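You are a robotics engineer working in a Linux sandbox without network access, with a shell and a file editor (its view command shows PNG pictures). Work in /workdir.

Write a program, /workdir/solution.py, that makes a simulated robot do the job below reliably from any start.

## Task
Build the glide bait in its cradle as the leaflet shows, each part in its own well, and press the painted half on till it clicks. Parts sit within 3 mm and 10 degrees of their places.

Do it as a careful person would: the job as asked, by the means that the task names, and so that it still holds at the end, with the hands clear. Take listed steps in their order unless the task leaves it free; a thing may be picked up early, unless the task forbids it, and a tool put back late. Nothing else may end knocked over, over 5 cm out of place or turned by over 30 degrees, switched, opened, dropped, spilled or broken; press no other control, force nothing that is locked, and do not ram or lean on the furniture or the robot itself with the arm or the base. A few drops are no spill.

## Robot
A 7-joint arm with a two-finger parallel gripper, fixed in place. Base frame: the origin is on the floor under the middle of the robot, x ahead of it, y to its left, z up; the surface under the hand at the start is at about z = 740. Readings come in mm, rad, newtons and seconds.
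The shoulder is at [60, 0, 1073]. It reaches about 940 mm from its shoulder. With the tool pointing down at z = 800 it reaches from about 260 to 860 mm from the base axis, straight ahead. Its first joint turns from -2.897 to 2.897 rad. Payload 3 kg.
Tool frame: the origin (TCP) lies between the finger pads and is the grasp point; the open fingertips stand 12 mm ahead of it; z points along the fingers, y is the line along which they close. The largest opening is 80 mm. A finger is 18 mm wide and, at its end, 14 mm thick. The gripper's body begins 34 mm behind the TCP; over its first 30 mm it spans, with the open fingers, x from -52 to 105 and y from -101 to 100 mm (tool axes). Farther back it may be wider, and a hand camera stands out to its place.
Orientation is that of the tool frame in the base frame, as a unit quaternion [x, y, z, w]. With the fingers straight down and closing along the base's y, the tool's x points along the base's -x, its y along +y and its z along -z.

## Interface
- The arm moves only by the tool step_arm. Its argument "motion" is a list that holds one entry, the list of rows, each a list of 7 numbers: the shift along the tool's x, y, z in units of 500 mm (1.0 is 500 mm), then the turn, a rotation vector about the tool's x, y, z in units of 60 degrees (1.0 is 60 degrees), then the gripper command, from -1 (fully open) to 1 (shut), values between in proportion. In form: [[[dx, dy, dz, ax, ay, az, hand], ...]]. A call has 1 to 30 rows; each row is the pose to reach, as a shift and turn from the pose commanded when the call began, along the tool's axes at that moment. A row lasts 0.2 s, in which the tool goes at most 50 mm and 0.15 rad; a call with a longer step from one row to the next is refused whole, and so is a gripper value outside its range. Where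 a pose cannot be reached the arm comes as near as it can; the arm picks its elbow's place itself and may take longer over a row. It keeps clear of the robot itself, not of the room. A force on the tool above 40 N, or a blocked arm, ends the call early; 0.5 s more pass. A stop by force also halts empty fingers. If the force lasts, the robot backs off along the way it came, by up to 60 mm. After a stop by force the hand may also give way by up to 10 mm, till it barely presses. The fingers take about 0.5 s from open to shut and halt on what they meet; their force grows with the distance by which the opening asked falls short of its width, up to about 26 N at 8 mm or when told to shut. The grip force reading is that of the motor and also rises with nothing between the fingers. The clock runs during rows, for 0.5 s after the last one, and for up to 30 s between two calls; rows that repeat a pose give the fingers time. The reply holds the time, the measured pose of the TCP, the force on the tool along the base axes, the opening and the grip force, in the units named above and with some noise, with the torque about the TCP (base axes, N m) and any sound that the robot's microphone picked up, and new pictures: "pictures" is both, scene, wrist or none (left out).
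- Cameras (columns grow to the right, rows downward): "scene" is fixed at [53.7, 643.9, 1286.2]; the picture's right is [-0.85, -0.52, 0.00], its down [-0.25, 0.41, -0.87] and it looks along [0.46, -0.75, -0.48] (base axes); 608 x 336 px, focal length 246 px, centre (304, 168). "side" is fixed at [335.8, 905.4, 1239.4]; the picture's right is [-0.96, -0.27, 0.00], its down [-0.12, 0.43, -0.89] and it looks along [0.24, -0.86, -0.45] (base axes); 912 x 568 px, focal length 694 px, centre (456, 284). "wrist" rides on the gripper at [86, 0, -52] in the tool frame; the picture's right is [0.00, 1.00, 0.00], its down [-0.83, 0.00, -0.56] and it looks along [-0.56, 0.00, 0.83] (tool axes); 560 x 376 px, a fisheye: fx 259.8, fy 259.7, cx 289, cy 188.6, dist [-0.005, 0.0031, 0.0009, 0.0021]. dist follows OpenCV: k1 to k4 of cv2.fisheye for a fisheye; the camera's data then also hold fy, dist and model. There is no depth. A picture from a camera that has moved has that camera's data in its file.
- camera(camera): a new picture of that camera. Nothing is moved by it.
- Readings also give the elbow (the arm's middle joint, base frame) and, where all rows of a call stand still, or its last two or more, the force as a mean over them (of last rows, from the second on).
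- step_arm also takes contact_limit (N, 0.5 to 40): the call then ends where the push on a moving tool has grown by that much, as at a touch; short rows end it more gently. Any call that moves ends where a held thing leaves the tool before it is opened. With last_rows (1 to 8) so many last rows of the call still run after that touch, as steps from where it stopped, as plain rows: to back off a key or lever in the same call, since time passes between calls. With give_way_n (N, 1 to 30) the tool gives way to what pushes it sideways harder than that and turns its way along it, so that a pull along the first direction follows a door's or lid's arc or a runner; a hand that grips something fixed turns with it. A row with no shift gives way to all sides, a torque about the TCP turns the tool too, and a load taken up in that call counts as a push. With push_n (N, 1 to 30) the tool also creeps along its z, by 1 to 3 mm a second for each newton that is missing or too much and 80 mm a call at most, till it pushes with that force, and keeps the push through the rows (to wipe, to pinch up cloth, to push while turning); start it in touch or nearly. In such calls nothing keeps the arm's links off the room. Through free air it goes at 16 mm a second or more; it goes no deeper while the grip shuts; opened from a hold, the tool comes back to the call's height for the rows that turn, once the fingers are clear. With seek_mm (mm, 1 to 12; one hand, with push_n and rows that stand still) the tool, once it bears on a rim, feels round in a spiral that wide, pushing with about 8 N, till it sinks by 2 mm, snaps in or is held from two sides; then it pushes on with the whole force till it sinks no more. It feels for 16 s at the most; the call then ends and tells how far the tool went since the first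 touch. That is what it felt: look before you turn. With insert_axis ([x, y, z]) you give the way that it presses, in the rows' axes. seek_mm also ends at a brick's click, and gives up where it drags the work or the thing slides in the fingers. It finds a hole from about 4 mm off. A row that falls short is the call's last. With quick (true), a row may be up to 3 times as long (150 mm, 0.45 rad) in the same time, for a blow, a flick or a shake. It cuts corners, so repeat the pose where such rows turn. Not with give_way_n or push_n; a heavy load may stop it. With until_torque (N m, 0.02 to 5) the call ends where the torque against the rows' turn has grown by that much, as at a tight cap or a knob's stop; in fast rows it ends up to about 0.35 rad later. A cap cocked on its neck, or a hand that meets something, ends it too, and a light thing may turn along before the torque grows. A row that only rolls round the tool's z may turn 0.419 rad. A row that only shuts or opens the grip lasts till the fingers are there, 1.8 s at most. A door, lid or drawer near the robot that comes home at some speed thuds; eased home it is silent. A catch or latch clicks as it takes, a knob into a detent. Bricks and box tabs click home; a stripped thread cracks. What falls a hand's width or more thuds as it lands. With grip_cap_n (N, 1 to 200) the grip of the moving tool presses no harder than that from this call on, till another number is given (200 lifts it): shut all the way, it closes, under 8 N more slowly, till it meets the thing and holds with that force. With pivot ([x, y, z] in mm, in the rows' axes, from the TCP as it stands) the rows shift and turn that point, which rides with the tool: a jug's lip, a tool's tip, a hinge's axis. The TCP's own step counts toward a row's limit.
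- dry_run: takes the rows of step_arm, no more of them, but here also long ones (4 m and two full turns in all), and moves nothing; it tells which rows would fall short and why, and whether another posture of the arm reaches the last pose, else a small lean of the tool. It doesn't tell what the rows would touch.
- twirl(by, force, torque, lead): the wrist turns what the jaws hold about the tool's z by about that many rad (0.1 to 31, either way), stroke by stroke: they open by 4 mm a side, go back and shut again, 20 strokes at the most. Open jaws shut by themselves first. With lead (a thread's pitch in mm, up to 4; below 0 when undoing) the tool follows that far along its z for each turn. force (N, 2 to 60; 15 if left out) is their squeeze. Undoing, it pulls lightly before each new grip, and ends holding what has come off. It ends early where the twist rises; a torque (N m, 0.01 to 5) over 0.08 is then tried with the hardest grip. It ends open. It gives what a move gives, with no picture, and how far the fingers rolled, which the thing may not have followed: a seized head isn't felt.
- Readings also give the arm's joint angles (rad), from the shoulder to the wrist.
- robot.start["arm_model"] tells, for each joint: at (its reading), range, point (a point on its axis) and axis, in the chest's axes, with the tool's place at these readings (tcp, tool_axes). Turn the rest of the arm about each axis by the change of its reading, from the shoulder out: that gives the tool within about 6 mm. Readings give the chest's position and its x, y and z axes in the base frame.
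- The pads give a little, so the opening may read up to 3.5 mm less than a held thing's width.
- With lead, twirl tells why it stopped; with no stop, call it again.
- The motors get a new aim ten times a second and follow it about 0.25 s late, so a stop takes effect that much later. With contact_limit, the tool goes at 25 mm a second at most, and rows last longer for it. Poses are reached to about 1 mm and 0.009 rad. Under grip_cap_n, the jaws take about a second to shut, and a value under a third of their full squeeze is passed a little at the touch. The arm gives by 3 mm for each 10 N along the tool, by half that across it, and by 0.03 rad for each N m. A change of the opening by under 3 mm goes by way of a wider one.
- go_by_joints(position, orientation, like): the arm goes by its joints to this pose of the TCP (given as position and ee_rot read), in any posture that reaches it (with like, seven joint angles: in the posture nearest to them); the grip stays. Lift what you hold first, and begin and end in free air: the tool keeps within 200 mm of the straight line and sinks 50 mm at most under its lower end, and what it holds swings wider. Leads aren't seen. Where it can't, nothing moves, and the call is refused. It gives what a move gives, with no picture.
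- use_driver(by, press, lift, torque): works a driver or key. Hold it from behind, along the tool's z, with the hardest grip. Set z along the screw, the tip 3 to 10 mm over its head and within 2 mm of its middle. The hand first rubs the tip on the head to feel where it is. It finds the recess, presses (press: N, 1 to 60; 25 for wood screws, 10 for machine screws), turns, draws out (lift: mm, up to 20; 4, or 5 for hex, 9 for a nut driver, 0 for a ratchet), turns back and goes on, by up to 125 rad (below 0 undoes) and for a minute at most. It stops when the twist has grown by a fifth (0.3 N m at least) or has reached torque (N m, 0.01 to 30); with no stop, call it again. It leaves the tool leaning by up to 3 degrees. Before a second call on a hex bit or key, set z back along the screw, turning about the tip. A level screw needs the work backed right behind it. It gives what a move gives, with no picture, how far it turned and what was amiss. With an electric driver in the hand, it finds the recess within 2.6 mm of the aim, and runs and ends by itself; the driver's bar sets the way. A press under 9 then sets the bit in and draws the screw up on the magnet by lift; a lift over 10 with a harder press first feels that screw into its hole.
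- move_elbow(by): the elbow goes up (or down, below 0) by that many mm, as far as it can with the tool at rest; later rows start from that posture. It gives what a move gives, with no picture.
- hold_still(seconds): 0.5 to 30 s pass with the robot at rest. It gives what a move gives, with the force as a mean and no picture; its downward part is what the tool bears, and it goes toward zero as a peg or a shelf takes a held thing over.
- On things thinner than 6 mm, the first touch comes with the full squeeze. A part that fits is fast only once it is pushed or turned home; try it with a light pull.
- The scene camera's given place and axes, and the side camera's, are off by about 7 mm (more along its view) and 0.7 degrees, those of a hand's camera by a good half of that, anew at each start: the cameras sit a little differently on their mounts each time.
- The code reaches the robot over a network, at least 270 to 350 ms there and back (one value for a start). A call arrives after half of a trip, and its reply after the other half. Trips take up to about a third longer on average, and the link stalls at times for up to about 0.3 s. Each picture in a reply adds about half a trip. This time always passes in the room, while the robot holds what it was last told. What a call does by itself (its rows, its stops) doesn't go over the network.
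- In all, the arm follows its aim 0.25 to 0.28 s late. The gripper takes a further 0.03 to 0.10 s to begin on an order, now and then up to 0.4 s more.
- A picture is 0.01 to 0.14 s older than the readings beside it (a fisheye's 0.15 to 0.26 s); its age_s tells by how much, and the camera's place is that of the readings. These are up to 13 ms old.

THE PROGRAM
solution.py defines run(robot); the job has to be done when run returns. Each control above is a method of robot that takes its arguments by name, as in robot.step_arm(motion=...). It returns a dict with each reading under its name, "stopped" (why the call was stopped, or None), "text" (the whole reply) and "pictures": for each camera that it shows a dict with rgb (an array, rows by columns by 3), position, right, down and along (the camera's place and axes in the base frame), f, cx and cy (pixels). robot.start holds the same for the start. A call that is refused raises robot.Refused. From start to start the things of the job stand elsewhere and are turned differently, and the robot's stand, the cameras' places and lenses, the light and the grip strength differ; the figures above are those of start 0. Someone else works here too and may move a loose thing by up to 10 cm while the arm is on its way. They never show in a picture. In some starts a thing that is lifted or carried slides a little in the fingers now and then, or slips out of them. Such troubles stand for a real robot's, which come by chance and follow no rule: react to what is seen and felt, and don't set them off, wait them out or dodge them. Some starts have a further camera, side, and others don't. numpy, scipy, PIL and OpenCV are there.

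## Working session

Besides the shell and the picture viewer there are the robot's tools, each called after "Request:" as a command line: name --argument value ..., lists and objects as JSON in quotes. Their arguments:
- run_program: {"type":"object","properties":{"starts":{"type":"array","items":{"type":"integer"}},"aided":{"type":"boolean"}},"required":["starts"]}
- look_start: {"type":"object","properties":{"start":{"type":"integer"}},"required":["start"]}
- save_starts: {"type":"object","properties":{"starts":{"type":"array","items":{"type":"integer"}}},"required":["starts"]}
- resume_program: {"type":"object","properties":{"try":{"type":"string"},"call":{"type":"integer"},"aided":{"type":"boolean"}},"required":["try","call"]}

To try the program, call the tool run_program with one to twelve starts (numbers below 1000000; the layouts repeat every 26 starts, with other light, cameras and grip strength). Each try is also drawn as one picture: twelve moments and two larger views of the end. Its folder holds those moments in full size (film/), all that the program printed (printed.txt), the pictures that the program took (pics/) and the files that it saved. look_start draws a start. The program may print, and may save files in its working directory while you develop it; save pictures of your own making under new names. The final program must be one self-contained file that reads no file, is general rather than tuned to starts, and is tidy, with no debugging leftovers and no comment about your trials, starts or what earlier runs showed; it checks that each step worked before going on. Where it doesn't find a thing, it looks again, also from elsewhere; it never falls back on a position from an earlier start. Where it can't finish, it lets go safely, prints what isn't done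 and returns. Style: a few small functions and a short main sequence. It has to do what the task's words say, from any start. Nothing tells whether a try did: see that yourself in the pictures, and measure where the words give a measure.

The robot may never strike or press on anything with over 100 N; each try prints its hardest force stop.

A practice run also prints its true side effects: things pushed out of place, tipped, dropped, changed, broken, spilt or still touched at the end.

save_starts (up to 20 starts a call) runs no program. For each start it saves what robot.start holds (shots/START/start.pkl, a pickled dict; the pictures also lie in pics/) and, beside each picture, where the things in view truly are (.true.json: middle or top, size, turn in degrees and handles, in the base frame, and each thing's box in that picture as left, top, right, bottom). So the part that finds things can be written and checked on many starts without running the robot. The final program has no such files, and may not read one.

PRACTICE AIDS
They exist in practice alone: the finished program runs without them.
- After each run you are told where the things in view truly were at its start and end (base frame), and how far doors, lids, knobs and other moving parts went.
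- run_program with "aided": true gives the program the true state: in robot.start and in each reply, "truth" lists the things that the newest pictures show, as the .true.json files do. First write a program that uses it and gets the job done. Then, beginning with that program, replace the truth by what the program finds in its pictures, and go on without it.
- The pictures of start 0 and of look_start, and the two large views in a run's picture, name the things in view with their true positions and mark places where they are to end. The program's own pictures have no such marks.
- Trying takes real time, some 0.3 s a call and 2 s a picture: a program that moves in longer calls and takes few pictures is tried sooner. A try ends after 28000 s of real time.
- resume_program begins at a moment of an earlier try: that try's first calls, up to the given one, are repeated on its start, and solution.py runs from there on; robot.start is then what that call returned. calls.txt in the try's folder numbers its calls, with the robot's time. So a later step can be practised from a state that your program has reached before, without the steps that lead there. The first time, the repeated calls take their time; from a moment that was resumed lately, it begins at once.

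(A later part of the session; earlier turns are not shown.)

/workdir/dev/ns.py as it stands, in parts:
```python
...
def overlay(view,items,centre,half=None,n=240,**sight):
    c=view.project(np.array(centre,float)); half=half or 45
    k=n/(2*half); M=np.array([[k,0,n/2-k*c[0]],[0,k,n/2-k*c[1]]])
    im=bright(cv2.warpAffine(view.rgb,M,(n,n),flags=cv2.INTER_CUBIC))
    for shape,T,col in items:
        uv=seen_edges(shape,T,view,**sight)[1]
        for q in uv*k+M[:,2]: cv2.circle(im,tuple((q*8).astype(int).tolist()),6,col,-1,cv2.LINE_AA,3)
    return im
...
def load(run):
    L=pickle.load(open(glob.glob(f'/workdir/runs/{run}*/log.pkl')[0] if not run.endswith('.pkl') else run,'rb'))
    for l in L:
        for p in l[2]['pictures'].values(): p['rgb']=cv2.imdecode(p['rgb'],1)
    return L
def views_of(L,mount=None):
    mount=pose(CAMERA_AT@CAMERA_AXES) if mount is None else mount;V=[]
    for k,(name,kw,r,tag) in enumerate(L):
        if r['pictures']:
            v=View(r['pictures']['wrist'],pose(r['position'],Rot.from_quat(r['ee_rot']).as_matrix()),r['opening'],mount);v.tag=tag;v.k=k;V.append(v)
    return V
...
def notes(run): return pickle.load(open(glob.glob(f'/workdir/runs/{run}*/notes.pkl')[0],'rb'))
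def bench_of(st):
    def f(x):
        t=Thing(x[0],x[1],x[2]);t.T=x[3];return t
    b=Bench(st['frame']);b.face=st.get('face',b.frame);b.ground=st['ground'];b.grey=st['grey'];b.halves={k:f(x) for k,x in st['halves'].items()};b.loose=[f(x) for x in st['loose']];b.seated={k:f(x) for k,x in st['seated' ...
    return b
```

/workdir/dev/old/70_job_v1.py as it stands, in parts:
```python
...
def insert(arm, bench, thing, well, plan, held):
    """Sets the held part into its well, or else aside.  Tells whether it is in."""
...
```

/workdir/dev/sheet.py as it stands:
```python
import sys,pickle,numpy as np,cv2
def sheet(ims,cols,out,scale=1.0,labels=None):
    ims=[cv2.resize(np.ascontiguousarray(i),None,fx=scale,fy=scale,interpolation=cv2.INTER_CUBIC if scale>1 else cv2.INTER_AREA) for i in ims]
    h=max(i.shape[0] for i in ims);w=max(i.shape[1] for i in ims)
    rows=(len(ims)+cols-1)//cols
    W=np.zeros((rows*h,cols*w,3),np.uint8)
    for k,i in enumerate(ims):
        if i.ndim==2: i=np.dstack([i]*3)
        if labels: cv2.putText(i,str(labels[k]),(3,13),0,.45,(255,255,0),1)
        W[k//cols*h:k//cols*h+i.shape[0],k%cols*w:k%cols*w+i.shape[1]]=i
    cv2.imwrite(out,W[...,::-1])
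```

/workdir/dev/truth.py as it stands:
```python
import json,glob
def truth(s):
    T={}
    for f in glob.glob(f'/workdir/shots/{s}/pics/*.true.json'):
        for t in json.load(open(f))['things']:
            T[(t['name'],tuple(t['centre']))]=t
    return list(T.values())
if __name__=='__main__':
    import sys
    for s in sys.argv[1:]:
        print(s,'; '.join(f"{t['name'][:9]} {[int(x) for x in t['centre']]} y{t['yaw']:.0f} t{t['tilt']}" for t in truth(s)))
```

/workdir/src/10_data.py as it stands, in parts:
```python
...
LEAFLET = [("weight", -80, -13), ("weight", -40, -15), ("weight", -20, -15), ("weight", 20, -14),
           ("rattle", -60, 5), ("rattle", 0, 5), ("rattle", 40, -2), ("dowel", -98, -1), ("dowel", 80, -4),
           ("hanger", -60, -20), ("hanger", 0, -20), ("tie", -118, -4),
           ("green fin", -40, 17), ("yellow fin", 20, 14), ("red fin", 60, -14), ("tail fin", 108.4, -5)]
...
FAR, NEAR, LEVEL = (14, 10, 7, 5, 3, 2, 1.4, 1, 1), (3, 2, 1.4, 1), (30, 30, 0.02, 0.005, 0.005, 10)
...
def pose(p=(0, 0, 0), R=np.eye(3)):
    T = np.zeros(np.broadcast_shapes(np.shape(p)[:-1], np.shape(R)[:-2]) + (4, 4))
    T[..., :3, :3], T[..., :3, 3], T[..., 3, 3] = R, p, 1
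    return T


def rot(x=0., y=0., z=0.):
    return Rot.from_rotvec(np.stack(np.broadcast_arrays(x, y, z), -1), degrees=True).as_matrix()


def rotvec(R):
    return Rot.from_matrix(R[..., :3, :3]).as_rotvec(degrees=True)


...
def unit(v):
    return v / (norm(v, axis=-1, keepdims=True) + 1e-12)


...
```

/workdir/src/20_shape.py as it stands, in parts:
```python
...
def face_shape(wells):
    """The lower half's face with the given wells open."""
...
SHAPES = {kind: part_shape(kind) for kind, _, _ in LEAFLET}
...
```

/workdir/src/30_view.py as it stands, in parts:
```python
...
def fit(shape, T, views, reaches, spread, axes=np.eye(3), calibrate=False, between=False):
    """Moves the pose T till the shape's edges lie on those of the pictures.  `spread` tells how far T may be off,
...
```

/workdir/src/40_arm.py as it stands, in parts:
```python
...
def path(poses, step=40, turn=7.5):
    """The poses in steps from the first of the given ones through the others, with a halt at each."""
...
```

View /tmp/a.png

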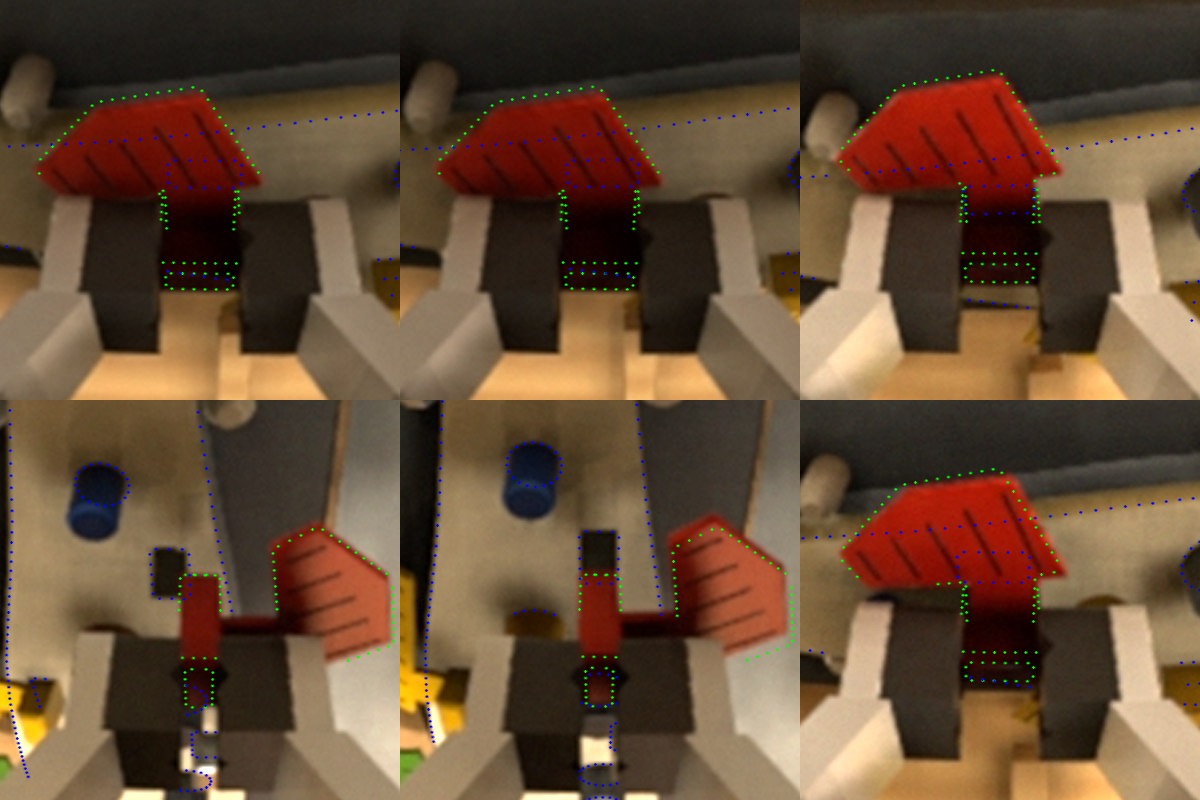

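```bash
cd /workdir; grep -E " face " runs/021_start27/notes.txt | awk '{printf "%s; ", $0} END{print ""}' | sed 's/ face//g; s/ t[0-9]* / /g; s/  */ /g' | cut -c1-4500; grep -E "^(60[7-9]|61[0-9]|62[0-9]|63[0-9]) " runs/021_start27/notes.txt | grep -v " off " | cut -c1-150; cat runs/021_start27/printed.txt | tail -30
```

```text
62 [-0.23 -0.02 0.01] 0.07 (0.96 1499.23); 66 [-1. -0.2 0. ] -0.09 (0.98 1382.19); 75 [-0.83 -0.14 0.02] -0.09 (0.95 1316.46); 79 [-1.2 0.2 0. ] -0.28 (0.97 1285.06); 89 [-1.3 0.3 0. ] -0.27 (0.96 1249.58); 92 [-1.1 0.4 0. ] -0.30 (0.95 1260.34); 95 [-1. 0.4 0. ] -0.29 (0.94 1254.52); 108 [-0.45 -0.09 0.04] -0.56 (0.96 1256.37); 141 [-0.73 -0.19 0.05] -0.54 (0.96 1251.32); 145 [-0.71 -0.35 0.05] -0.55 (0.98 1157.52); 187 [-0.69 -0.27 0.05] -0.63 (0.92 1057.23); 191 [-0.86 -0.33 0.06] -0.62 (0.92 1026.85); 200 [-0.84 -0.42 0.05] -0.65 (0.97 1098.70); 204 [-1. -0.4 0.1] -0.44 (0.98 1014.56); 214 [-0.83 -0.67 0.05] -0.35 (0.93 1207.95); 218 [-1.2 -1.1 0.1] 0.21 (0.96 1097.22); 246 [-1.1 -0.7 0.1] -0.06 (0.96 868.16); 249 [-0.95 -0.61 0.06] -0.01 (0.96 875.78); 253 [-1.2 -0.4 0.1] 0.17 (0.97 810.90); 262 [-1.2 -0.8 0.1] 0.19 (0.95 815.44); 266 [-1.2 -0.5 0.1] -0.12 (0.97 801.54); 310 [-0.4 -0.23 0.06] -0.22 (0.86 502.32); 313 [0.16 0.21 0.07] -0.44 (0.84 505.74); 317 [1. 0.16 0.07] -0.21 (0.91 506.26); 327 [-0.06 -0.25 0.07] -0.01 (0.97 893.46); 331 [-0.2 0.29 0.07] -0.29 (0.98 801.46); 342 [-0.03 0.38 0.08] -0.28 (0.96 765.07); 346 [0.13 0.51 0.08] -0.29 (0.97 691.36); 356 [-0.2 0.18 0.09] -0.44 (0.94 732.63); 360 [-0.43 0.27 0.09] -0.41 (0.94 663.59); 368 [-0.41 0.45 0.08] -0.38 (0.85 1256.07); 372 [-0.48 0.46 0.08] -0.37 (0.86 1165.30); 382 [-0.37 0.44 0.08] -0.33 (0.89 1304.30); 385 [-0.34 0.48 0.07] -0.27 (0.89 1301.16); 388 [-0.39 0.5 0.07] -0.26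 (0.91 1302.31); 400 [-0.98 -0.15 0.07] -0.63 (0.89 1197.43); 457 [-0.4 -1.8 0.1] -1.83 (0.62 487.42); 460 [-0.2 -4.3 0.1] -2.51 (0.55 542.35); 463 [-0.2 -4.7 0.1] -2.73 (0.56 481.05); 476 [-0.4 -4.5 0.1] -2.66 (0.52 507.89); 509 [ 0.1 -3.8 0.1] -2.20 (0.58 433.46); 512 [ 0.7 -3.6 0.1] -1.80 (0.63 460.80); 515 [ 1.3 -3.6 0.1] -1.59 (0.61 462.49); 528 [ 2.7 -3.5 0.1] -1.43 (0.59 472.09); 561 [ 3.7 -3.5 0.1] -1.32 (0.59 468.30); 564 [ 4. -3.6 0.1] -1.27 (0.62 482.74); 567 [ 4. -3.6 0.1] -1.25 (0.59 477.59); 580 [ 4.4 -3.7 0.1] -1.32 (0.61 458.48); 613 [0.49 0.02 0.07] -0.62 (0.84 632.64); 616 [-0.7 -0.05 0.07] -0.67 (0.92 656.04); 619 [-0.79 0.02 0.07] -0.69 (0.92 662.72); 632 [-0.89 0.04 0.07] -0.87 (0.93 659.44); 665 [-0.64 0.18 0.08] -0.84 (0.96 653.07); 668 [-0.67 -0.02 0.08] -0.80 (0.94 663.84); 671 [-0.59 0.25 0.08] -0.58 (0.93 658.18); 684 [-0.74 0.19 0.09] -0.46 (0.93 662.66); 717 [-2. 0.1 0.1] -0.66 (0.66 503.34); 720 [-1.6 0.1 0.1] -0.45 (0.66 511.14); 723 [-1.4 -0. 0.1] -0.42 (0.67 478.36); 727 [-1.2 -0. 0.1] -0.55 (0.89 521.77); 736 [-0.71 0.23 0.09] -0.46 (0.91 511.23); 746 [-0.33 -0.13 0.09] -0.63 (0.82 500.79); 750 [-0.92 0.01 0.09] -0.62 (0.91 2379.85); 750 [-0.93 0.01 0.1 ] -0.62 (0.91 2379.92); 752 [-1.3 -0.4 0.1] -0.76 (0.96 1050.29); 
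607 t1861 see (red fin) 2 red fin [   0.1 -161.7  -29.8] up [-0.    0.33  0.95] 0.85 [ 1.3 -0.4]
607 t1861 plan (red fin 60 -14) insert 1.90 6 16.00 lean 12.37 0.01 grip [ 0.   0.  15.4]
609 t1870 hover [-0.09  0.03 -0.03] (0.83 367.41)
610 t1872 approach False [ 0.54 -0.26 -0.3 ] (0.30 -0.50 0.70)
611 t1874 closed 5.00 6 (-0.20 -0.50 0.10)
613 t1879 in hand [ 0.34 -0.14 -0.26] [ 0.3 -1.2 -0.2] 0.64 0.81 0.84 5.00
613 t1879 face [0.49 0.02 0.07] -0.62 (0.84 632.64)
615 t1883 lowered [ 1.5 -0.2  8.4] (-0.10 0.00 0.40) True
616 t1885 in hand [ 0.67 -0.19 -0.41] [ 0.18 -0.24 -0.25] 0.88 0.79 0.81 5.00
616 t1885 face [-0.7  -0.05  0.07] -0.67 (0.92 656.04)
618 t1889 lowered [0.4 0.3 7.4] (0.20 0.00 -0.60) True
619 t1891 in hand [-0.26 -0.03  0.65] [ 0.12 -0.74 -0.06] 1.01 0.79 0.85 5.00
619 t1891 face [-0.79  0.02  0.07] -0.69 (0.92 662.72)
621 t1895 lowered [1.4 0.  8.4] (0.10 0.50 0.60) True
623 t1897 lowered [ 0.8 -0.3  8.3] (-0.10 -0.30 0.20) True
625 t1900 lowered [0.  0.5 8.2] (-0.90 0.00 0.70) True
627 t1903 lowered [0.6 0.  7.8] (1.50 -0.30 0.50) True
629 t1905 lowered [-0.3  0.9  8.4] (0.10 0.40 0.10) True
631 t1908 lowered [ 0.7 -0.2  8.2] (0.20 0.10 -0.40) True
632 t1910 in hand [-0.23  0.01  0.56] [ 0.13 -0.53 -0.07] 0.83 0.83 0.85 5.00
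632 t1910 face [-0.89  0.04  0.07] -0.87 (0.93 659.44)
634 t1914 lowered [1.  0.3 8.3] (0.40 0.50 -0.20) True
636 t1917 lowered [0.1 0.6 8.3] (0.20 -0.60 0.60) True
638 t1919 lowered [-0.   0.9  8.1] (-1.00 0.20 1.60) True
weight: the fingers met something on their way
weight: the fingers met something on their way
dowel: stopped in row 12: the held thing left the tool; the commanded pose is now the measured one
red fin: stopped in row 8: the held thing left the tool; the commanded pose is now the measured one
Done: the glide bait is built and has clicked shut.
calls 791 pictures 315 cpu 723 wall 3669 sim 2292.6
```

```bash
cd /workdir; python3 - <<'E'
import sys;sys.path.insert(0,'dev')
from ns import *
L=load('021_start27');N,S=notes('021_start27')
V={v.k:v for v in views_of(L,S[0]['mount'])}
b=bench_of(S[14])
ims=[]
ih={n[0]:n for n in N if n[2]=='in hand' and n[3]['kind']=='red fin'}
for k in (616,671):
    v=V[k];n=ih[k]
    shape=face_shape([w for w in LEAFLET if w not in b.seated])
    F=fit(shape,b.face,[v],(5,*NEAR),(1,1,.02,.005,.005,.4))
    print(k,(inv(F)@n[3]['T0'])[:3,3],rotvec(inv(F)@n[3]['T0']),(inv(F)@n[3]['T'])[:3,3],rotvec(inv(F)@n[3]['T']))
    ims.append(overlay(v,[],n[3]['T0'][:3,3]-(0,0,8),60,560,between=True))
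    ims.append(overlay(v,[(SHAPES['red fin'],n[3]['T0'],(0,255,0)),(shape,F,(0,255,255))],n[3]['T0'][:3,3]-(0,0,8),60,560,between=True))
cv2.imwrite('/tmp/a.png',np.vstack([np.hstack(ims[:2]),np.hstack(ims[2:4])])[...,::-1])
# probe positions in the face frame
held=inv(V[616].tool)@ih[616][3]['T0']
for k in list(range(614,654))+list(range(666,706)):
    n,kw,r,t=L[k]
    if 'contact_limit' in kw:
        T=pose(r['position'],Rot.from_quat(r['ee_rot']).as_matrix())@(held if k<660 else inv(V[671].tool)@ih[671][3]['T0'])
        print(k,(inv(F)@T)[:3,3]-(60,-14,.6),r['wrist_torque'],end=' | ')
E
```

```text
616 [ 61.36 -12.72  16.6 ] [ 0.08 -0.24 -0.09] [ 62.03 -12.53  17.02] [0.26 0.   0.16]
671 [ 60.19 -13.39  17.77] [-0.16  0.01 -0.12] [ 60.05 -13.32  16.57] [0.17 0.6  0.14]
615 [1.3  1.28 8.4 ] [0.04, 0.0, 0.01] | 618 [-0.39  0.08  7.4 ] [-0.01, 0.02, -0.02] | 621 [1.3  1.88 8.4 ] [0.01, -0.01, 0.0] | 623 [0.1  2.18 8.3 ] [0.03, 0.0, 0.01] | 625 [-2.1   0.57  8.2 ] [-0.03, -0.01, -0.01] | 627 [-1.69 -0.53  7.8 ] [-0.04, -0.01, 0.02] | 629 [-1.08 -2.33  8.4 ] [0.01, -0.01, 0.03] | 631 [ 1.51 -0.51  8.2 ] [0.0, -0.01, 0.03] | 634 [2.5  1.49 8.3 ] [0.0, 0.01, 0.04] | 636 [1.   2.28 8.3 ] [-0.03, 0.0, 0.02] | 638 [-1.21  2.77  8.1 ] [-0.01, 0.01, -0.01] | 640 [-2.61  2.66  8.3 ] [0.01, -0.02, 0.02] | 642 [-3.1   0.76  8.3 ] [0.01, -0.01, -0.01] | 644 [-3.09 -0.14  8.2 ] [0.01, 0.0, 0.02] | 646 [-2.18 -2.13  8.3 ] [0.01, 0.0, 0.0] | 648 [-0.38 -3.32  8.5 ] [0.0, 0.01, 0.03] | 650 [ 1.22 -1.82  8.1 ] [0.04, 0.02, 0.01] | 652 [ 2.71 -0.41  8.2 ] [-0.06, -0.01, 0.01] | 667 [-0.    0.01  8.27] [0.0, 0.0, -0.02] | 670 [-0.11  0.91  7.97] [0.01, 0.01, 0.02] | 673 [1.49 1.62 8.67] [0.02, 0.02, -0.03] | 675 [-0.21  1.61  8.27] [0.0, 0.01, -0.03] | 677 [-2.11  1.1   8.47] [0.02, -0.02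, -0.02] | 679 [-1.7  -0.7   8.27] [0.0, -0.01, 0.0] | 681 [-0.69 -1.69  8.87] [0.02, -0.01, -0.02] | 683 [ 1.1  -0.08  8.57] [0.04, -0.01, 0.05] | 686 [2.49 2.13 8.57] [-0.03, -0.04, 0.0] | 688 [1.38 2.62 8.87] [0.0, -0.01, 0.04] | 690 [-1.12  3.11  8.67] [0.0, -0.05, 0.02] | 692 [-2.52  2.8   8.77] [0.01, 0.0, 0.01] | 694 [-4.01  2.29  8.47] [0.03, 0.0, -0.01] | 696 [-3.3  -0.6   8.57] [-0.03, -0.01, 0.01] | 698 [-2.49 -1.9   8.67] [-0.02, -0.01, 0.01] | 700 [ 0.01 -2.79  8.57] [-0.03, -0.03, 0.01] | 702 [ 0.31 -2.49  8.57] [0.0, -0.02, -0.01] | 704 [ 2.7  -0.77  8.57] [0.03, -0.01, -0.01] | 
```

View /tmp/a.png

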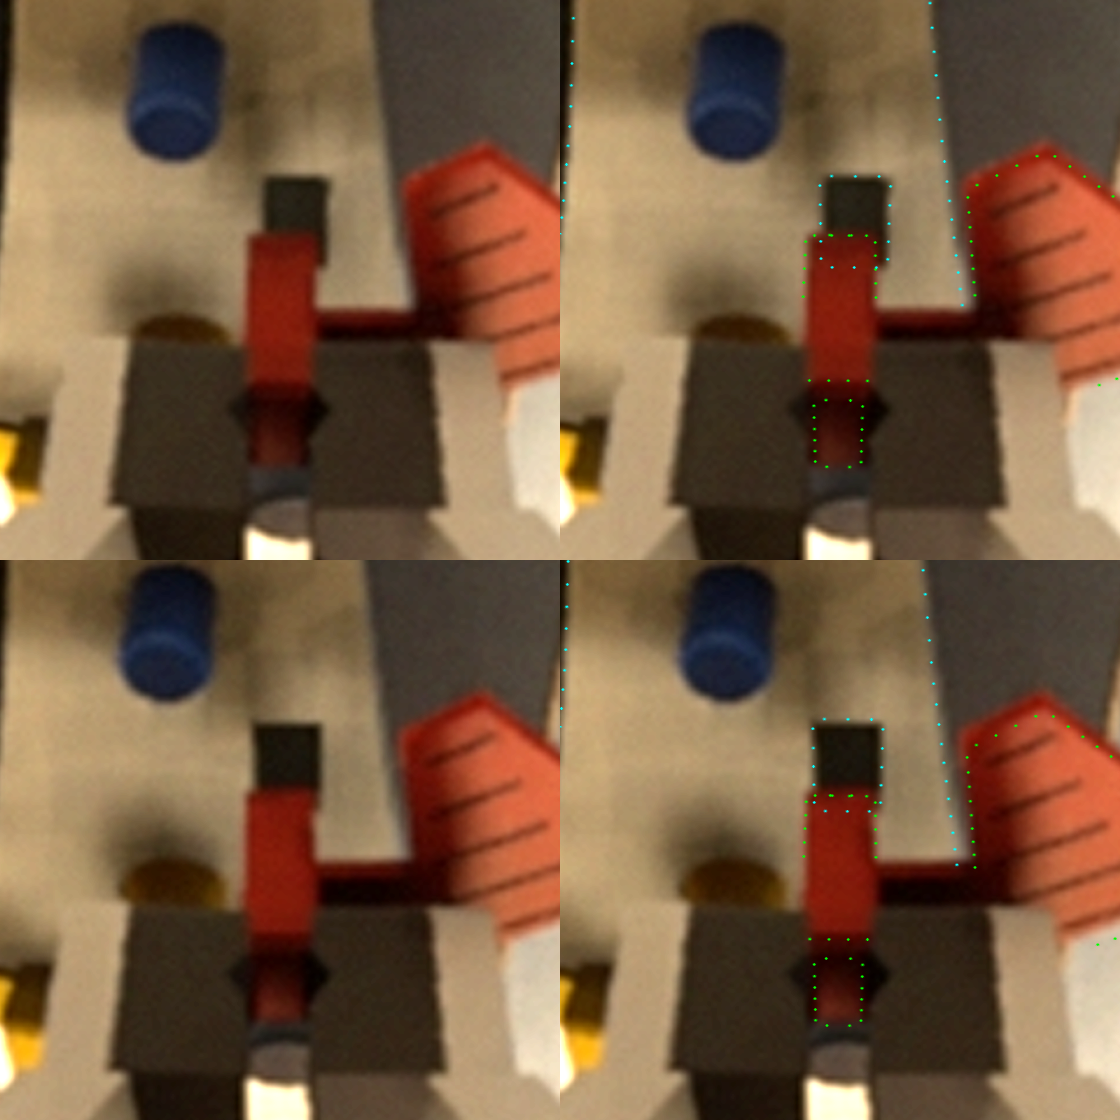

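```bash
cd /workdir; ls dev; cat > dev/aimerr.py <<'E'
import sys;sys.path.insert(0,'dev')
from ns import *
def meas(r): return pose(r['position'],Rot.from_quat(r['ee_rot']).as_matrix())
def table(run):
    L=pickle.load(open(f'runs/{run}/log.pkl','rb'));cmd=meas(L[0][2]);rows=[];exact=True
    for k in range(1,len(L)):
        n,kw,r,t=L[k];m=np.array(kw['motion'][0]);ps=cmd@pose(m[:,:3]*500,rot(*(m[:,3:6]*60).T));M=meas(r)
        stop=bool(r['stopped']) or 'out of reach' in r['text']
        prev=cmd
        if "on the row's line" in r['text']:
            line=unit((ps[-1]-cmd)[:3,3]);cmd=pose(line*(line@(M-cmd)[:3,3]))@cmd
        elif stop: cmd=M
        else: cmd=ps[-1]
        rows.append(dict(k=k,tag=t,stop=stop,e=(M-cmd)[:3,3],er=rotvec(M@inv(cmd)),cmd=cmd,prev=prev,ps=ps,q=np.array(r['joint angles']) if 'joint angles' in r else np.array(r['joint_angles']),r=r,kw=kw))
    return L,rows
if __name__=='__main__':
    L,R=table(sys.argv[1]);print(L[0][2].keys());print(L[0][2]['arm_model'])
    for x in R[int(sys.argv[2]):int(sys.argv[3])]:
        print(x['k'],x['tag'][:6],'S' if x['stop'] else ' ',len(x['ps']),'d',(x['cmd']-x['prev'])[:3,3].round(1),'e',x['e'].round(1),'er',x['er'].round(2),'q',np.array2string(x['q'],precision=3))
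E
python3 dev/aimerr.py 021_start28 40 80
```

```text
base.py
base2.py
brief.py
build.sh
c3.py
cache
cam.py
collect1.py
fins.py
model.py
ns.py
old
outline.npy
planes.pkl
plantest.py
probe.py
rec.py
res3.pkl
resume.py
settle.py
sheet.py
truth.py
wells.py
wells3.pkl
dict_keys(['stopped', 'text', 't', 'position', 'ee_rot', 'ft_force', 'wrist_torque', 'opening', 'gripper_force', 'joint angles', 'elbow', 'chest position', 'chest axes', 'pictures', 'arm_model'])
{'at': [0.87755, -0.03089, 0.00838, 2.22948, 0.00035, 0.94318, 0.88575], 'range': [[-2.86234, 2.86234], [-1.72788, 1.72788], [-2.86234, 2.86234], [0.10472, 3.03687], [-2.86234, 2.86234], [-0.57596, 3.12414], [-3.64774, 2.07694]], 'point': [[60.0, 0.0, 0.0], [60.0, 0.0, 0.0], [53.8, -7.5, 315.8], [105.9, 56.3, 318.4], [333.2, 334.5, 159.6], [333.2, 334.5, 159.6], [388.9, 402.7, 52.6]], 'axis': [[0.0, 0.0, 1.0], [-0.7691, 0.6391, 0.0], [-0.0198, -0.0238, 0.9995], [-0.7744, 0.6327, -0.0003], [0.5122, 0.6267, -0.5873], [-0.7743, 0.6328, 0.0], [0.0, -0.0001, -1.0]], 'slides': [False, False, False, False, False, False, False], 'tcp': [388.9, 402.7, -47.4], 'tool_axes': [[-1.0, 0.0001, 0.0], [0.0001, 1.0, -0.0001], [0.0, -0.0001, -1.0]]}
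41 survey   7 d [84.7 85.   0.1] e [0.8 0.2 1. ] er [ 0.02  0.06 -0.08] q [ 1.477  0.571 -0.225  1.765  0.164  0.826  0.391]
42 survey   7 d [84.8 84.8 -0.1] e [ 1.9 -1.9 -2.4] er [ 0.02  0.06 -0.09] q [ 1.323  0.935 -0.197  1.127  0.178  1.094  0.34 ]
43 survey   6 d [47.7  3.   0.3] e [ 1.4 -1.8 -1.7] er [ 0.02  0.06 -0.09] q [ 1.244  1.052 -0.188  0.913  0.176  1.19   0.3  ]
44 survey   11 d [ 201.  -138.3    0.4] e [-0.9  1.1 -0.2] er [ 0.02  0.06 -0.09] q [ 0.965  1.025 -0.23   0.967  0.213  1.173 -0.024]
45 survey   7 d [-57.8 -55.4  -0.1] e [1.  2.4 0.5] er [ 0.02  0.06 -0.1 ] q [ 1.044  0.705 -0.244  1.538  0.197  0.923 -0.047]
46 survey   8 d [-84.9 -85.2  -0.2] e [0.1 1.4 0. ] er [ 0.02  0.06 -0.1 ] q [ 1.152  0.382 -0.297  2.086  0.171  0.696 -0.04 ]
47 survey   8 d [-84.8 -85.1  -0.1] e [0.4 1.1 0.3] er [ 0.02  0.06 -0.11] q [ 1.199  0.091 -0.316  2.515  0.056  0.541  0.054]
48 survey   9 d [ 127.3 -127.3    0.1] e [-1.4  0.4  1.4] er [ 0.02  0.06 -0.11] q [ 0.946  0.134 -0.438  2.459  0.106  0.564 -0.363]
49 survey   8 d [85.  84.9 -0.2] e [-1.6 -0.9  1. ] er [ 0.02  0.06 -0.12] q [ 0.942  0.426 -0.401  2.037  0.246  0.724 -0.394]
50 survey   8 d [85.  85.  -0.1] e [-1.7 -2.1  2.4] er [ 0.02  0.06 -0.12] q [ 0.853  0.742 -0.335  1.494  0.276  0.953 -0.342]
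51 survey   6 d [44.3 56.1 -0.3] e [-0.   0.6 -1.7] er [ 0.02  0.06 -0.12] q [ 0.777  1.04  -0.293  0.956  0.274  1.178 -0.265]
52 survey   8 d [  76.7 -138.8    0.3] e [ 3.9 -0.7 -2.4] er [ 0.02  0.06 -0.13] q [ 0.59   1.052 -0.332  0.942  0.311  1.189 -0.482]
53 survey   6 d [  6.1 -44.3   0.3] e [ 1.1 -0.9  0.5] er [ 0.02  0.06 -0.13] q [ 0.56   0.972 -0.337  1.084  0.307  1.131 -0.552]
54 survey   8 d [-84.9 -84.9  -0.2] e [-0.1  0.4  1. ] er [ 0.02  0.06 -0.14] q [ 0.646  0.607 -0.405  1.747  0.304  0.85  -0.681]
55 survey   8 d [-84.7 -85.   -0.2] e [-0.3  0.8  1.3] er [ 0.02  0.06 -0.14] q [ 0.646  0.346 -0.461  2.173  0.243  0.672 -0.766]
56 locate   9 d [ 75.4 125.8 -98.2] e [ 0.1 -1.3 -0. ] er [ 0.02  0.06 -0.14] q [ 0.642  0.794 -0.325  1.705  0.361  0.702 -0.653]
57 locate   7 d [-61.3  61.3  -0.1] e [-0.6 -0.8 -2.1] er [ 0.02  0.06 -0.14] q [ 0.771  0.719 -0.309  1.85   0.349  0.625 -0.532]
58 locate   1 d [-0. -0.  0.] e [-0.6 -0.7 -2. ] er [ 0.02  0.06 -0.14] q [ 0.771  0.719 -0.309  1.85   0.349  0.625 -0.532]
59 hover   8 d [-16.9 -75.6   9.6] e [-1.   1.6 -1.9] er [ 0.06 -0.19  0.15] q [ 0.641  0.586 -0.255  2.051  0.278  0.532 -1.052]
60 hover S 7 d [  0.1  -0.2 -18.5] e [ 0.4 -0.9  0. ] er [ 0.06 -0.19  0.15] q [ 0.621  0.625 -0.237  2.04   0.286  0.504 -1.063]
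61 hover   1 d [0. 0. 0.] e [ 0.2 -0.3  0. ] er [ 0.06 -0.19  0.15] q [ 0.621  0.625 -0.237  2.039  0.286  0.504 -1.063]
62 hover   6 d [-0.  0. 50.] e [ 0.1 -1.  -0.8] er [ 0.06 -0.19  0.15] q [ 0.644  0.511 -0.269  2.068  0.237  0.586 -1.03 ]
63 locate   7 d [ 61.5  47.1 -42.1] e [-0.8  0.8 -1.1] er [ 0.07 -0.22  0.15] q [ 0.611  0.77  -0.222  1.73   0.25   0.665 -0.986]
64 locate   7 d [-80.4  27.8   0.1] e [-2.   0.5 -0.7] er [ 0.12  0.06 -0.01] q [ 0.735  0.632 -0.227  1.991  0.265  0.546 -0.915]
65 locate   5 d [ 0.2 -0.1  0.2] e [-2.3  0.5 -0.1] er [ 0.14  0.07 -0.01] q [ 0.735  0.63  -0.227  1.993  0.264  0.546 -0.915]
66 locate   7 d [ 80.7 -27.9   0. ] e [-1.9 -1.1 -0.1] er [ 0.15  0.08 -0.01] q [ 0.606  0.764 -0.22   1.735  0.25   0.67  -0.988]
67 locate   1 d [-0.  0.  0.] e [-2.  -1.1 -0.1] er [ 0.15  0.08 -0.01] q [ 0.606  0.764 -0.22   1.735  0.25   0.67  -0.988]
68 hover   6 d [-61.3 -47.    9.9] e [ 0.2  0.7 -2. ] er [ 0.11  0.18 -0.09] q [ 0.672  0.597 -0.29   2.039  0.318  0.55  -0.885]
69 hover S 7 d [ -0.1  -0.1 -18.2] e [ 0.5  0.8 -0. ] er [ 0.11  0.18 -0.09] q [ 0.656  0.634 -0.271  2.028  0.328  0.522 -0.892]
70 hover   1 d [0. 0. 0.] e [-0.6  1.   0.2] er [ 0.11  0.18 -0.09] q [ 0.656  0.632 -0.271  2.032  0.328  0.522 -0.89 ]
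71 hover   6 d [-0.   0.1 50. ] e [-1.1 -1.5  0.7] er [ 0.11  0.18 -0.09] q [ 0.681  0.517 -0.309  2.063  0.272  0.602 -0.857]
72 locate   7 d [ 69.4  34.3 -42.4] e [ 1.  -1.9  1.6] er [ 0.11  0.2  -0.09] q [ 0.611  0.78  -0.257  1.707  0.288  0.693 -0.838]
73 locate   7 d [-73.7  43.2  -0.3] e [-2.6 -1.8  1.3] er [ 0.13 -0.04 -0.19] q [ 0.757  0.663 -0.265  1.939  0.302  0.578 -0.749]
74 locate   7 d [ 73.7 -42.9   0.6] e [-1.  -2.9  3.4] er [ 0.14 -0.05 -0.19] q [ 0.616  0.771 -0.26   1.721  0.288  0.686 -0.838]
75 locate   7 d [-73.4  43.3  -0.5] e [-1.6 -0.2  1.9] er [ 0.15 -0.06 -0.19] q [ 0.763  0.667 -0.271  1.93   0.305  0.583 -0.749]
76 locate   1 d [0. 0. 0.] e [-1.6 -0.3  1.9] er [ 0.15 -0.06 -0.19] q [ 0.763  0.665 -0.271  1.93   0.305  0.583 -0.749]
77 hover   6 d [  4.1 -77.2  10.4] e [-0.9  0.5  0.7] er [ 0.13 -0.23 -0.19] q [ 0.637  0.583 -0.253  2.051  0.271  0.536 -0.984]
78 hover S 7 d [  0.   -0.1 -18. ] e [-0.2 -0.7  0. ] er [ 0.13 -0.23 -0.19] q [ 0.618  0.625 -0.234  2.037  0.281  0.506 -0.993]
79 hover   1 d [-0. -0.  0.] e [-1.2 -0.6  0.2] er [ 0.13 -0.23 -0.19] q [ 0.62   0.623 -0.234  2.04   0.281  0.504 -0.991]
80 hover   6 d [-0.   0.1 50. ] e [-0.6  0.1  0.1] er [ 0.13 -0.23 -0.19] q [ 0.642  0.511 -0.267  2.065  0.232  0.588 -0.956]
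```

```bash
cd /workdir; cat > /tmp/ac.py <<'E'
import sys;sys.path.insert(0,'dev')
from aimerr import *
D=[]
for s in (26,27,28,30,32,37):
    L,R=table(f'021_start{s}')
    big=np.array([x['e'] for x in R if x['tag'] in('survey',) and not x['stop']]);sig=np.sqrt((big**2).mean())
    print(s,'sigma',sig)
    for a,b in zip(R[:-1],R[1:]):
        if a['stop'] or b['stop']: continue
        if norm(a['r']['ft_force'])>2.5 or norm(b['r']['ft_force'])>2.5: continue
        P=np.vstack([b['prev'][:3,3],b['ps'][:,:3,3]]);st=norm(np.diff(P,axis=0),axis=1)
        rest_a=len(a['ps'])>1 and norm(a['ps'][-1]-a['ps'][-2])<1e-6 or len(a['ps'])==1
        D.append((st.sum(),(st>0.01).sum(),sig,*(a['e']/sig),*(b['e']/sig),b['r']['t']-a['r']['t'],'contact_limit' in b['kw'],rest_a))
D=np.array(D)
for lo,hi in ((0,0.01),(0.01,1.5),(1.5,4),(4,8),(8,12),(12,17),(17,22),(22,30),(30,50),(50,100),(100,200),(200,2000)):
    m=(D[:,0]>=lo)&(D[:,0]<hi)
    if m.sum()<3: continue
    a=D[m][:,3:5];b=D[m][:,6:8]
    rho=(a*b).sum()/(a*a).sum()
    print(lo,hi,m.sum(),'rows %.1f'%D[m,1].mean(),'rho %.2f'%rho,'resid %.2f'%(b-rho*a).std(),'diff %.2f'%(b-a).std(),'rms %.2f'%b.std())
print()
for lo,hi in ((1.5,8),(8,17),(17,30),(30,60)):
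  for r0,r1 in ((1,2),(2,3),(3,5),(5,9),(9,40)):
    m=(D[:,0]>=lo)&(D[:,0]<hi)&(D[:,1]>=r0)&(D[:,1]<r1)
    if m.sum()<5: continue
    a=D[m][:,3:5];b=D[m][:,6:8]
    rho=(a*b).sum()/(a*a).sum()
    print(lo,hi,r0,r1,m.sum(),'rho %.2f'%rho,'resid %.2f'%(b-rho*a).std(),'diff %.2f'%(b-a).std(),'rms %.2f'%b.std())
E
python3 /tmp/ac.py
```

```text
26 sigma 1.737102487268769
27 sigma 1.2002044566388013
28 sigma 1.2610758691129011
30 sigma 0.9508310284975907
32 sigma 1.4368160822147138
37 sigma 1.1895757009542813
0 0.01 306 rows 0.0 rho 0.98 resid 0.11 diff 0.11 rms 0.86
0.01 1.5 15 rows 1.0 rho 0.84 resid 0.36 diff 0.39 rms 0.85
1.5 4 61 rows 1.3 rho 0.83 resid 0.41 diff 0.43 rms 0.79
4 8 109 rows 1.8 rho 0.79 resid 0.45 diff 0.49 rms 0.84
8 12 19 rows 3.8 rho 0.62 resid 0.57 diff 0.69 rms 0.85
12 17 51 rows 7.5 rho 0.72 resid 0.46 diff 0.53 rms 0.77
17 22 108 rows 3.3 rho 0.68 resid 0.55 diff 0.60 rms 0.74
22 30 220 rows 5.1 rho 0.67 resid 0.53 diff 0.59 rms 0.73
30 50 79 rows 6.1 rho 0.54 resid 0.69 diff 0.86 rms 0.91
50 100 336 rows 5.7 rho 0.49 resid 0.77 diff 0.92 rms 0.91
100 200 354 rows 6.5 rho 0.53 resid 0.88 diff 1.00 rms 1.03
200 2000 266 rows 11.0 rho 0.39 resid 1.04 diff 1.17 rms 1.09

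1.5 8 1 2 150 rho 0.80 resid 0.42 diff 0.45 rms 0.81
1.5 8 5 9 6 rho 1.01 resid 0.47 diff 0.47 rms 0.94
1.5 8 9 40 6 rho 0.50 resid 0.68 diff 0.86 rms 0.72
8 17 1 2 15 rho 0.85 resid 0.38 diff 0.40 rms 0.77
8 17 3 5 7 rho 1.04 resid 0.26 diff 0.26 rms 0.95
8 17 5 9 35 rho 0.69 resid 0.48 diff 0.54 rms 0.77
8 17 9 40 13 rho 0.46 resid 0.60 diff 0.86 rms 0.79
17 30 3 5 202 rho 0.78 resid 0.52 diff 0.55 rms 0.75
17 30 5 9 113 rho 0.57 resid 0.54 diff 0.65 rms 0.71
17 30 9 40 8 rho 0.50 resid 0.66 diff 0.89 rms 0.88
30 60 2 3 28 rho 0.57 resid 0.58 diff 0.76 rms 0.87
30 60 3 5 41 rho 0.65 resid 0.64 diff 0.72 rms 0.87
30 60 5 9 22 rho 0.37 resid 0.53 diff 0.87 rms 0.67
30 60 9 40 26 rho 0.39 resid 0.70 diff 0.95 rms 0.82
```

```bash
cd /workdir; cat > /tmp/pr.py <<'E'
import sys;sys.path.insert(0,'dev')
from aimerr import *
import re,collections
out=collections.defaultdict(list)
for s in (26,27,28,30,32,37):
    kind=None;seq=[]
    for l in open(f'runs/021_start{s}/notes.txt'):
        w=l.split()
        if w[2]=='plan':
            if seq: out[kind].append(f'{s}:'+' '.join(seq))
            kind=' '.join(re.findall(r'[a-z]+',l.split('plan (')[1].split(')')[0])) if 'insert' in l else None;seq=[]
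            wd=l.split('insert ')[1].split()[1] if kind else ''
            if kind: seq=['w'+wd]
        if w[2]=='located' and seq: out[kind].append(f'{s}:'+' '.join(seq));seq=[];kind=None
        if w[2]=='lowered' and kind:
            v=[float(x) for x in re.findall(r'-?\d+\.?\d*',l.split('lowered')[1])]
            if len(seq)<7: seq.append(('%.1f>%.1f'%(np.hypot(v[0],v[1]),v[2])) if v[2]>3.3 else 'IN')
for k,v in out.items(): print(k,' | '.join(v),'\n')
E
python3 /tmp/pr.py
```

```text
weight 26:w12 IN | 26:w12 IN | 26:w12 IN | 26:w12 IN | 27:w12 IN | 27:w12 IN | 27:w12 1.3>8.9 0.4>8.2 0.1>8.6 0.3>9.1 0.5>8.8 1.1>9.0 | 27:w12 IN | 27:w12 IN | 28:w12 | 28:w12 | 28:w12 | 28:w12 | 28:w12 | 28:w12 | 28:w12 | 30:w12 IN | 30:w12 IN | 30:w12 IN | 30:w12 IN | 32:w12 IN | 32:w12 IN | 32:w12 1.7>8.6 IN | 32:w12 IN | 37:w12 IN | 37:w12 IN | 37:w12 IN | 37:w12 IN 

rattle 26:w12 IN | 26:w12 IN | 26:w12 IN | 27:w12 IN | 27:w12 IN | 27:w12 1.2>7.9 IN | 30:w12 IN | 30:w12 IN | 30:w12 IN | 32:w12 IN | 32:w12 0.8>7.4 IN | 32:w12 IN | 37:w12 IN | 37:w12 IN | 37:w12 IN 

dowel 26:w8 IN | 26:w8 0.7>7.1 IN | 27:w8 IN | 27:w8 | 27:w8 1.3>8.3 IN | 30:w8 IN | 30:w8 IN | 32:w8 IN | 32:w8 IN | 37:w8 IN | 37:w8 IN 

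hanger 26:w6 0.4>7.6 IN | 26:w6 IN | 27:w6 IN | 27:w6 IN | 30:w6 IN | 30:w6 1.0>7.9 IN | 32:w6 IN | 32:w6 IN | 37:w6 IN | 37:w6 IN 

tie 26:w6 IN | 27:w6 IN | 30:w6 1.0>7.6 1.1>7.7 0.6>7.9 0.4>8.2 0.4>8.3 0.4>8.3 | 32:w6 IN | 37:w6 0.9>8.0 IN 

green fin 26:w12 IN | 27:w12 IN | 30:w6 0.6>7.4 0.4>7.8 0.4>6.8 0.7>7.8 1.0>8.2 0.3>8.1 | 30:w12 IN | 32:w12 0.7>7.8 IN | 37:w12 1.1>8.3 IN 

yellow fin 26:w6 IN | 27:w12 0.6>7.6 0.4>7.6 0.9>8.5 0.6>8.4 0.4>8.7 0.8>7.4 | 30:w6 IN | 32:w6 IN 

red fin 26:w12 0.3>8.7 0.6>8.5 0.9>8.5 0.9>8.3 0.9>8.6 0.6>8.6 | 26:w12 0.3>8.2 0.5>8.1 1.6>8.1 1.3>7.9 1.0>8.1 0.3>8.0 | 26:w6 1.3>7.8 0.7>7.7 1.7>8.2 0.9>8.1 0.7>7.5 IN | 27:w6 | 27:w12 0.1>8.2 0.4>8.3 0.9>8.2 1.2>8.2 0.2>8.2 0.8>8.3 | 27:w12 0.7>7.6 0.8>7.4 0.6>7.6 0.9>7.6 0.6>7.6 0.2>7.6 | 27:w12 1.2>7.8 1.1>7.8 0.8>8.0 0.8>7.6 0.4>7.8 0.8>7.8 | 27:w6 1.5>8.4 0.5>7.4 1.4>8.4 0.9>8.3 0.5>8.2 0.6>7.8 | 27:w6 0.4>8.3 1.5>8.0 0.8>8.7 0.2>8.3 0.7>8.5 0.3>8.3 | 27:w12 0.7>6.9 1.0>6.8 IN | 30:w12 IN | 32:w12 IN 

tail fin 26:w12 1.7>9.6 1.6>8.5 1.4>9.6 1.2>9.3 IN | 27:w12 IN | 30:w12 IN | 32:w12 0.4>10.2 1.7>10.1 1.4>10.4 1.2>10.1 0.8>10.2 0.2>9.4 | 32:w12 1.4>8.7 IN 
```

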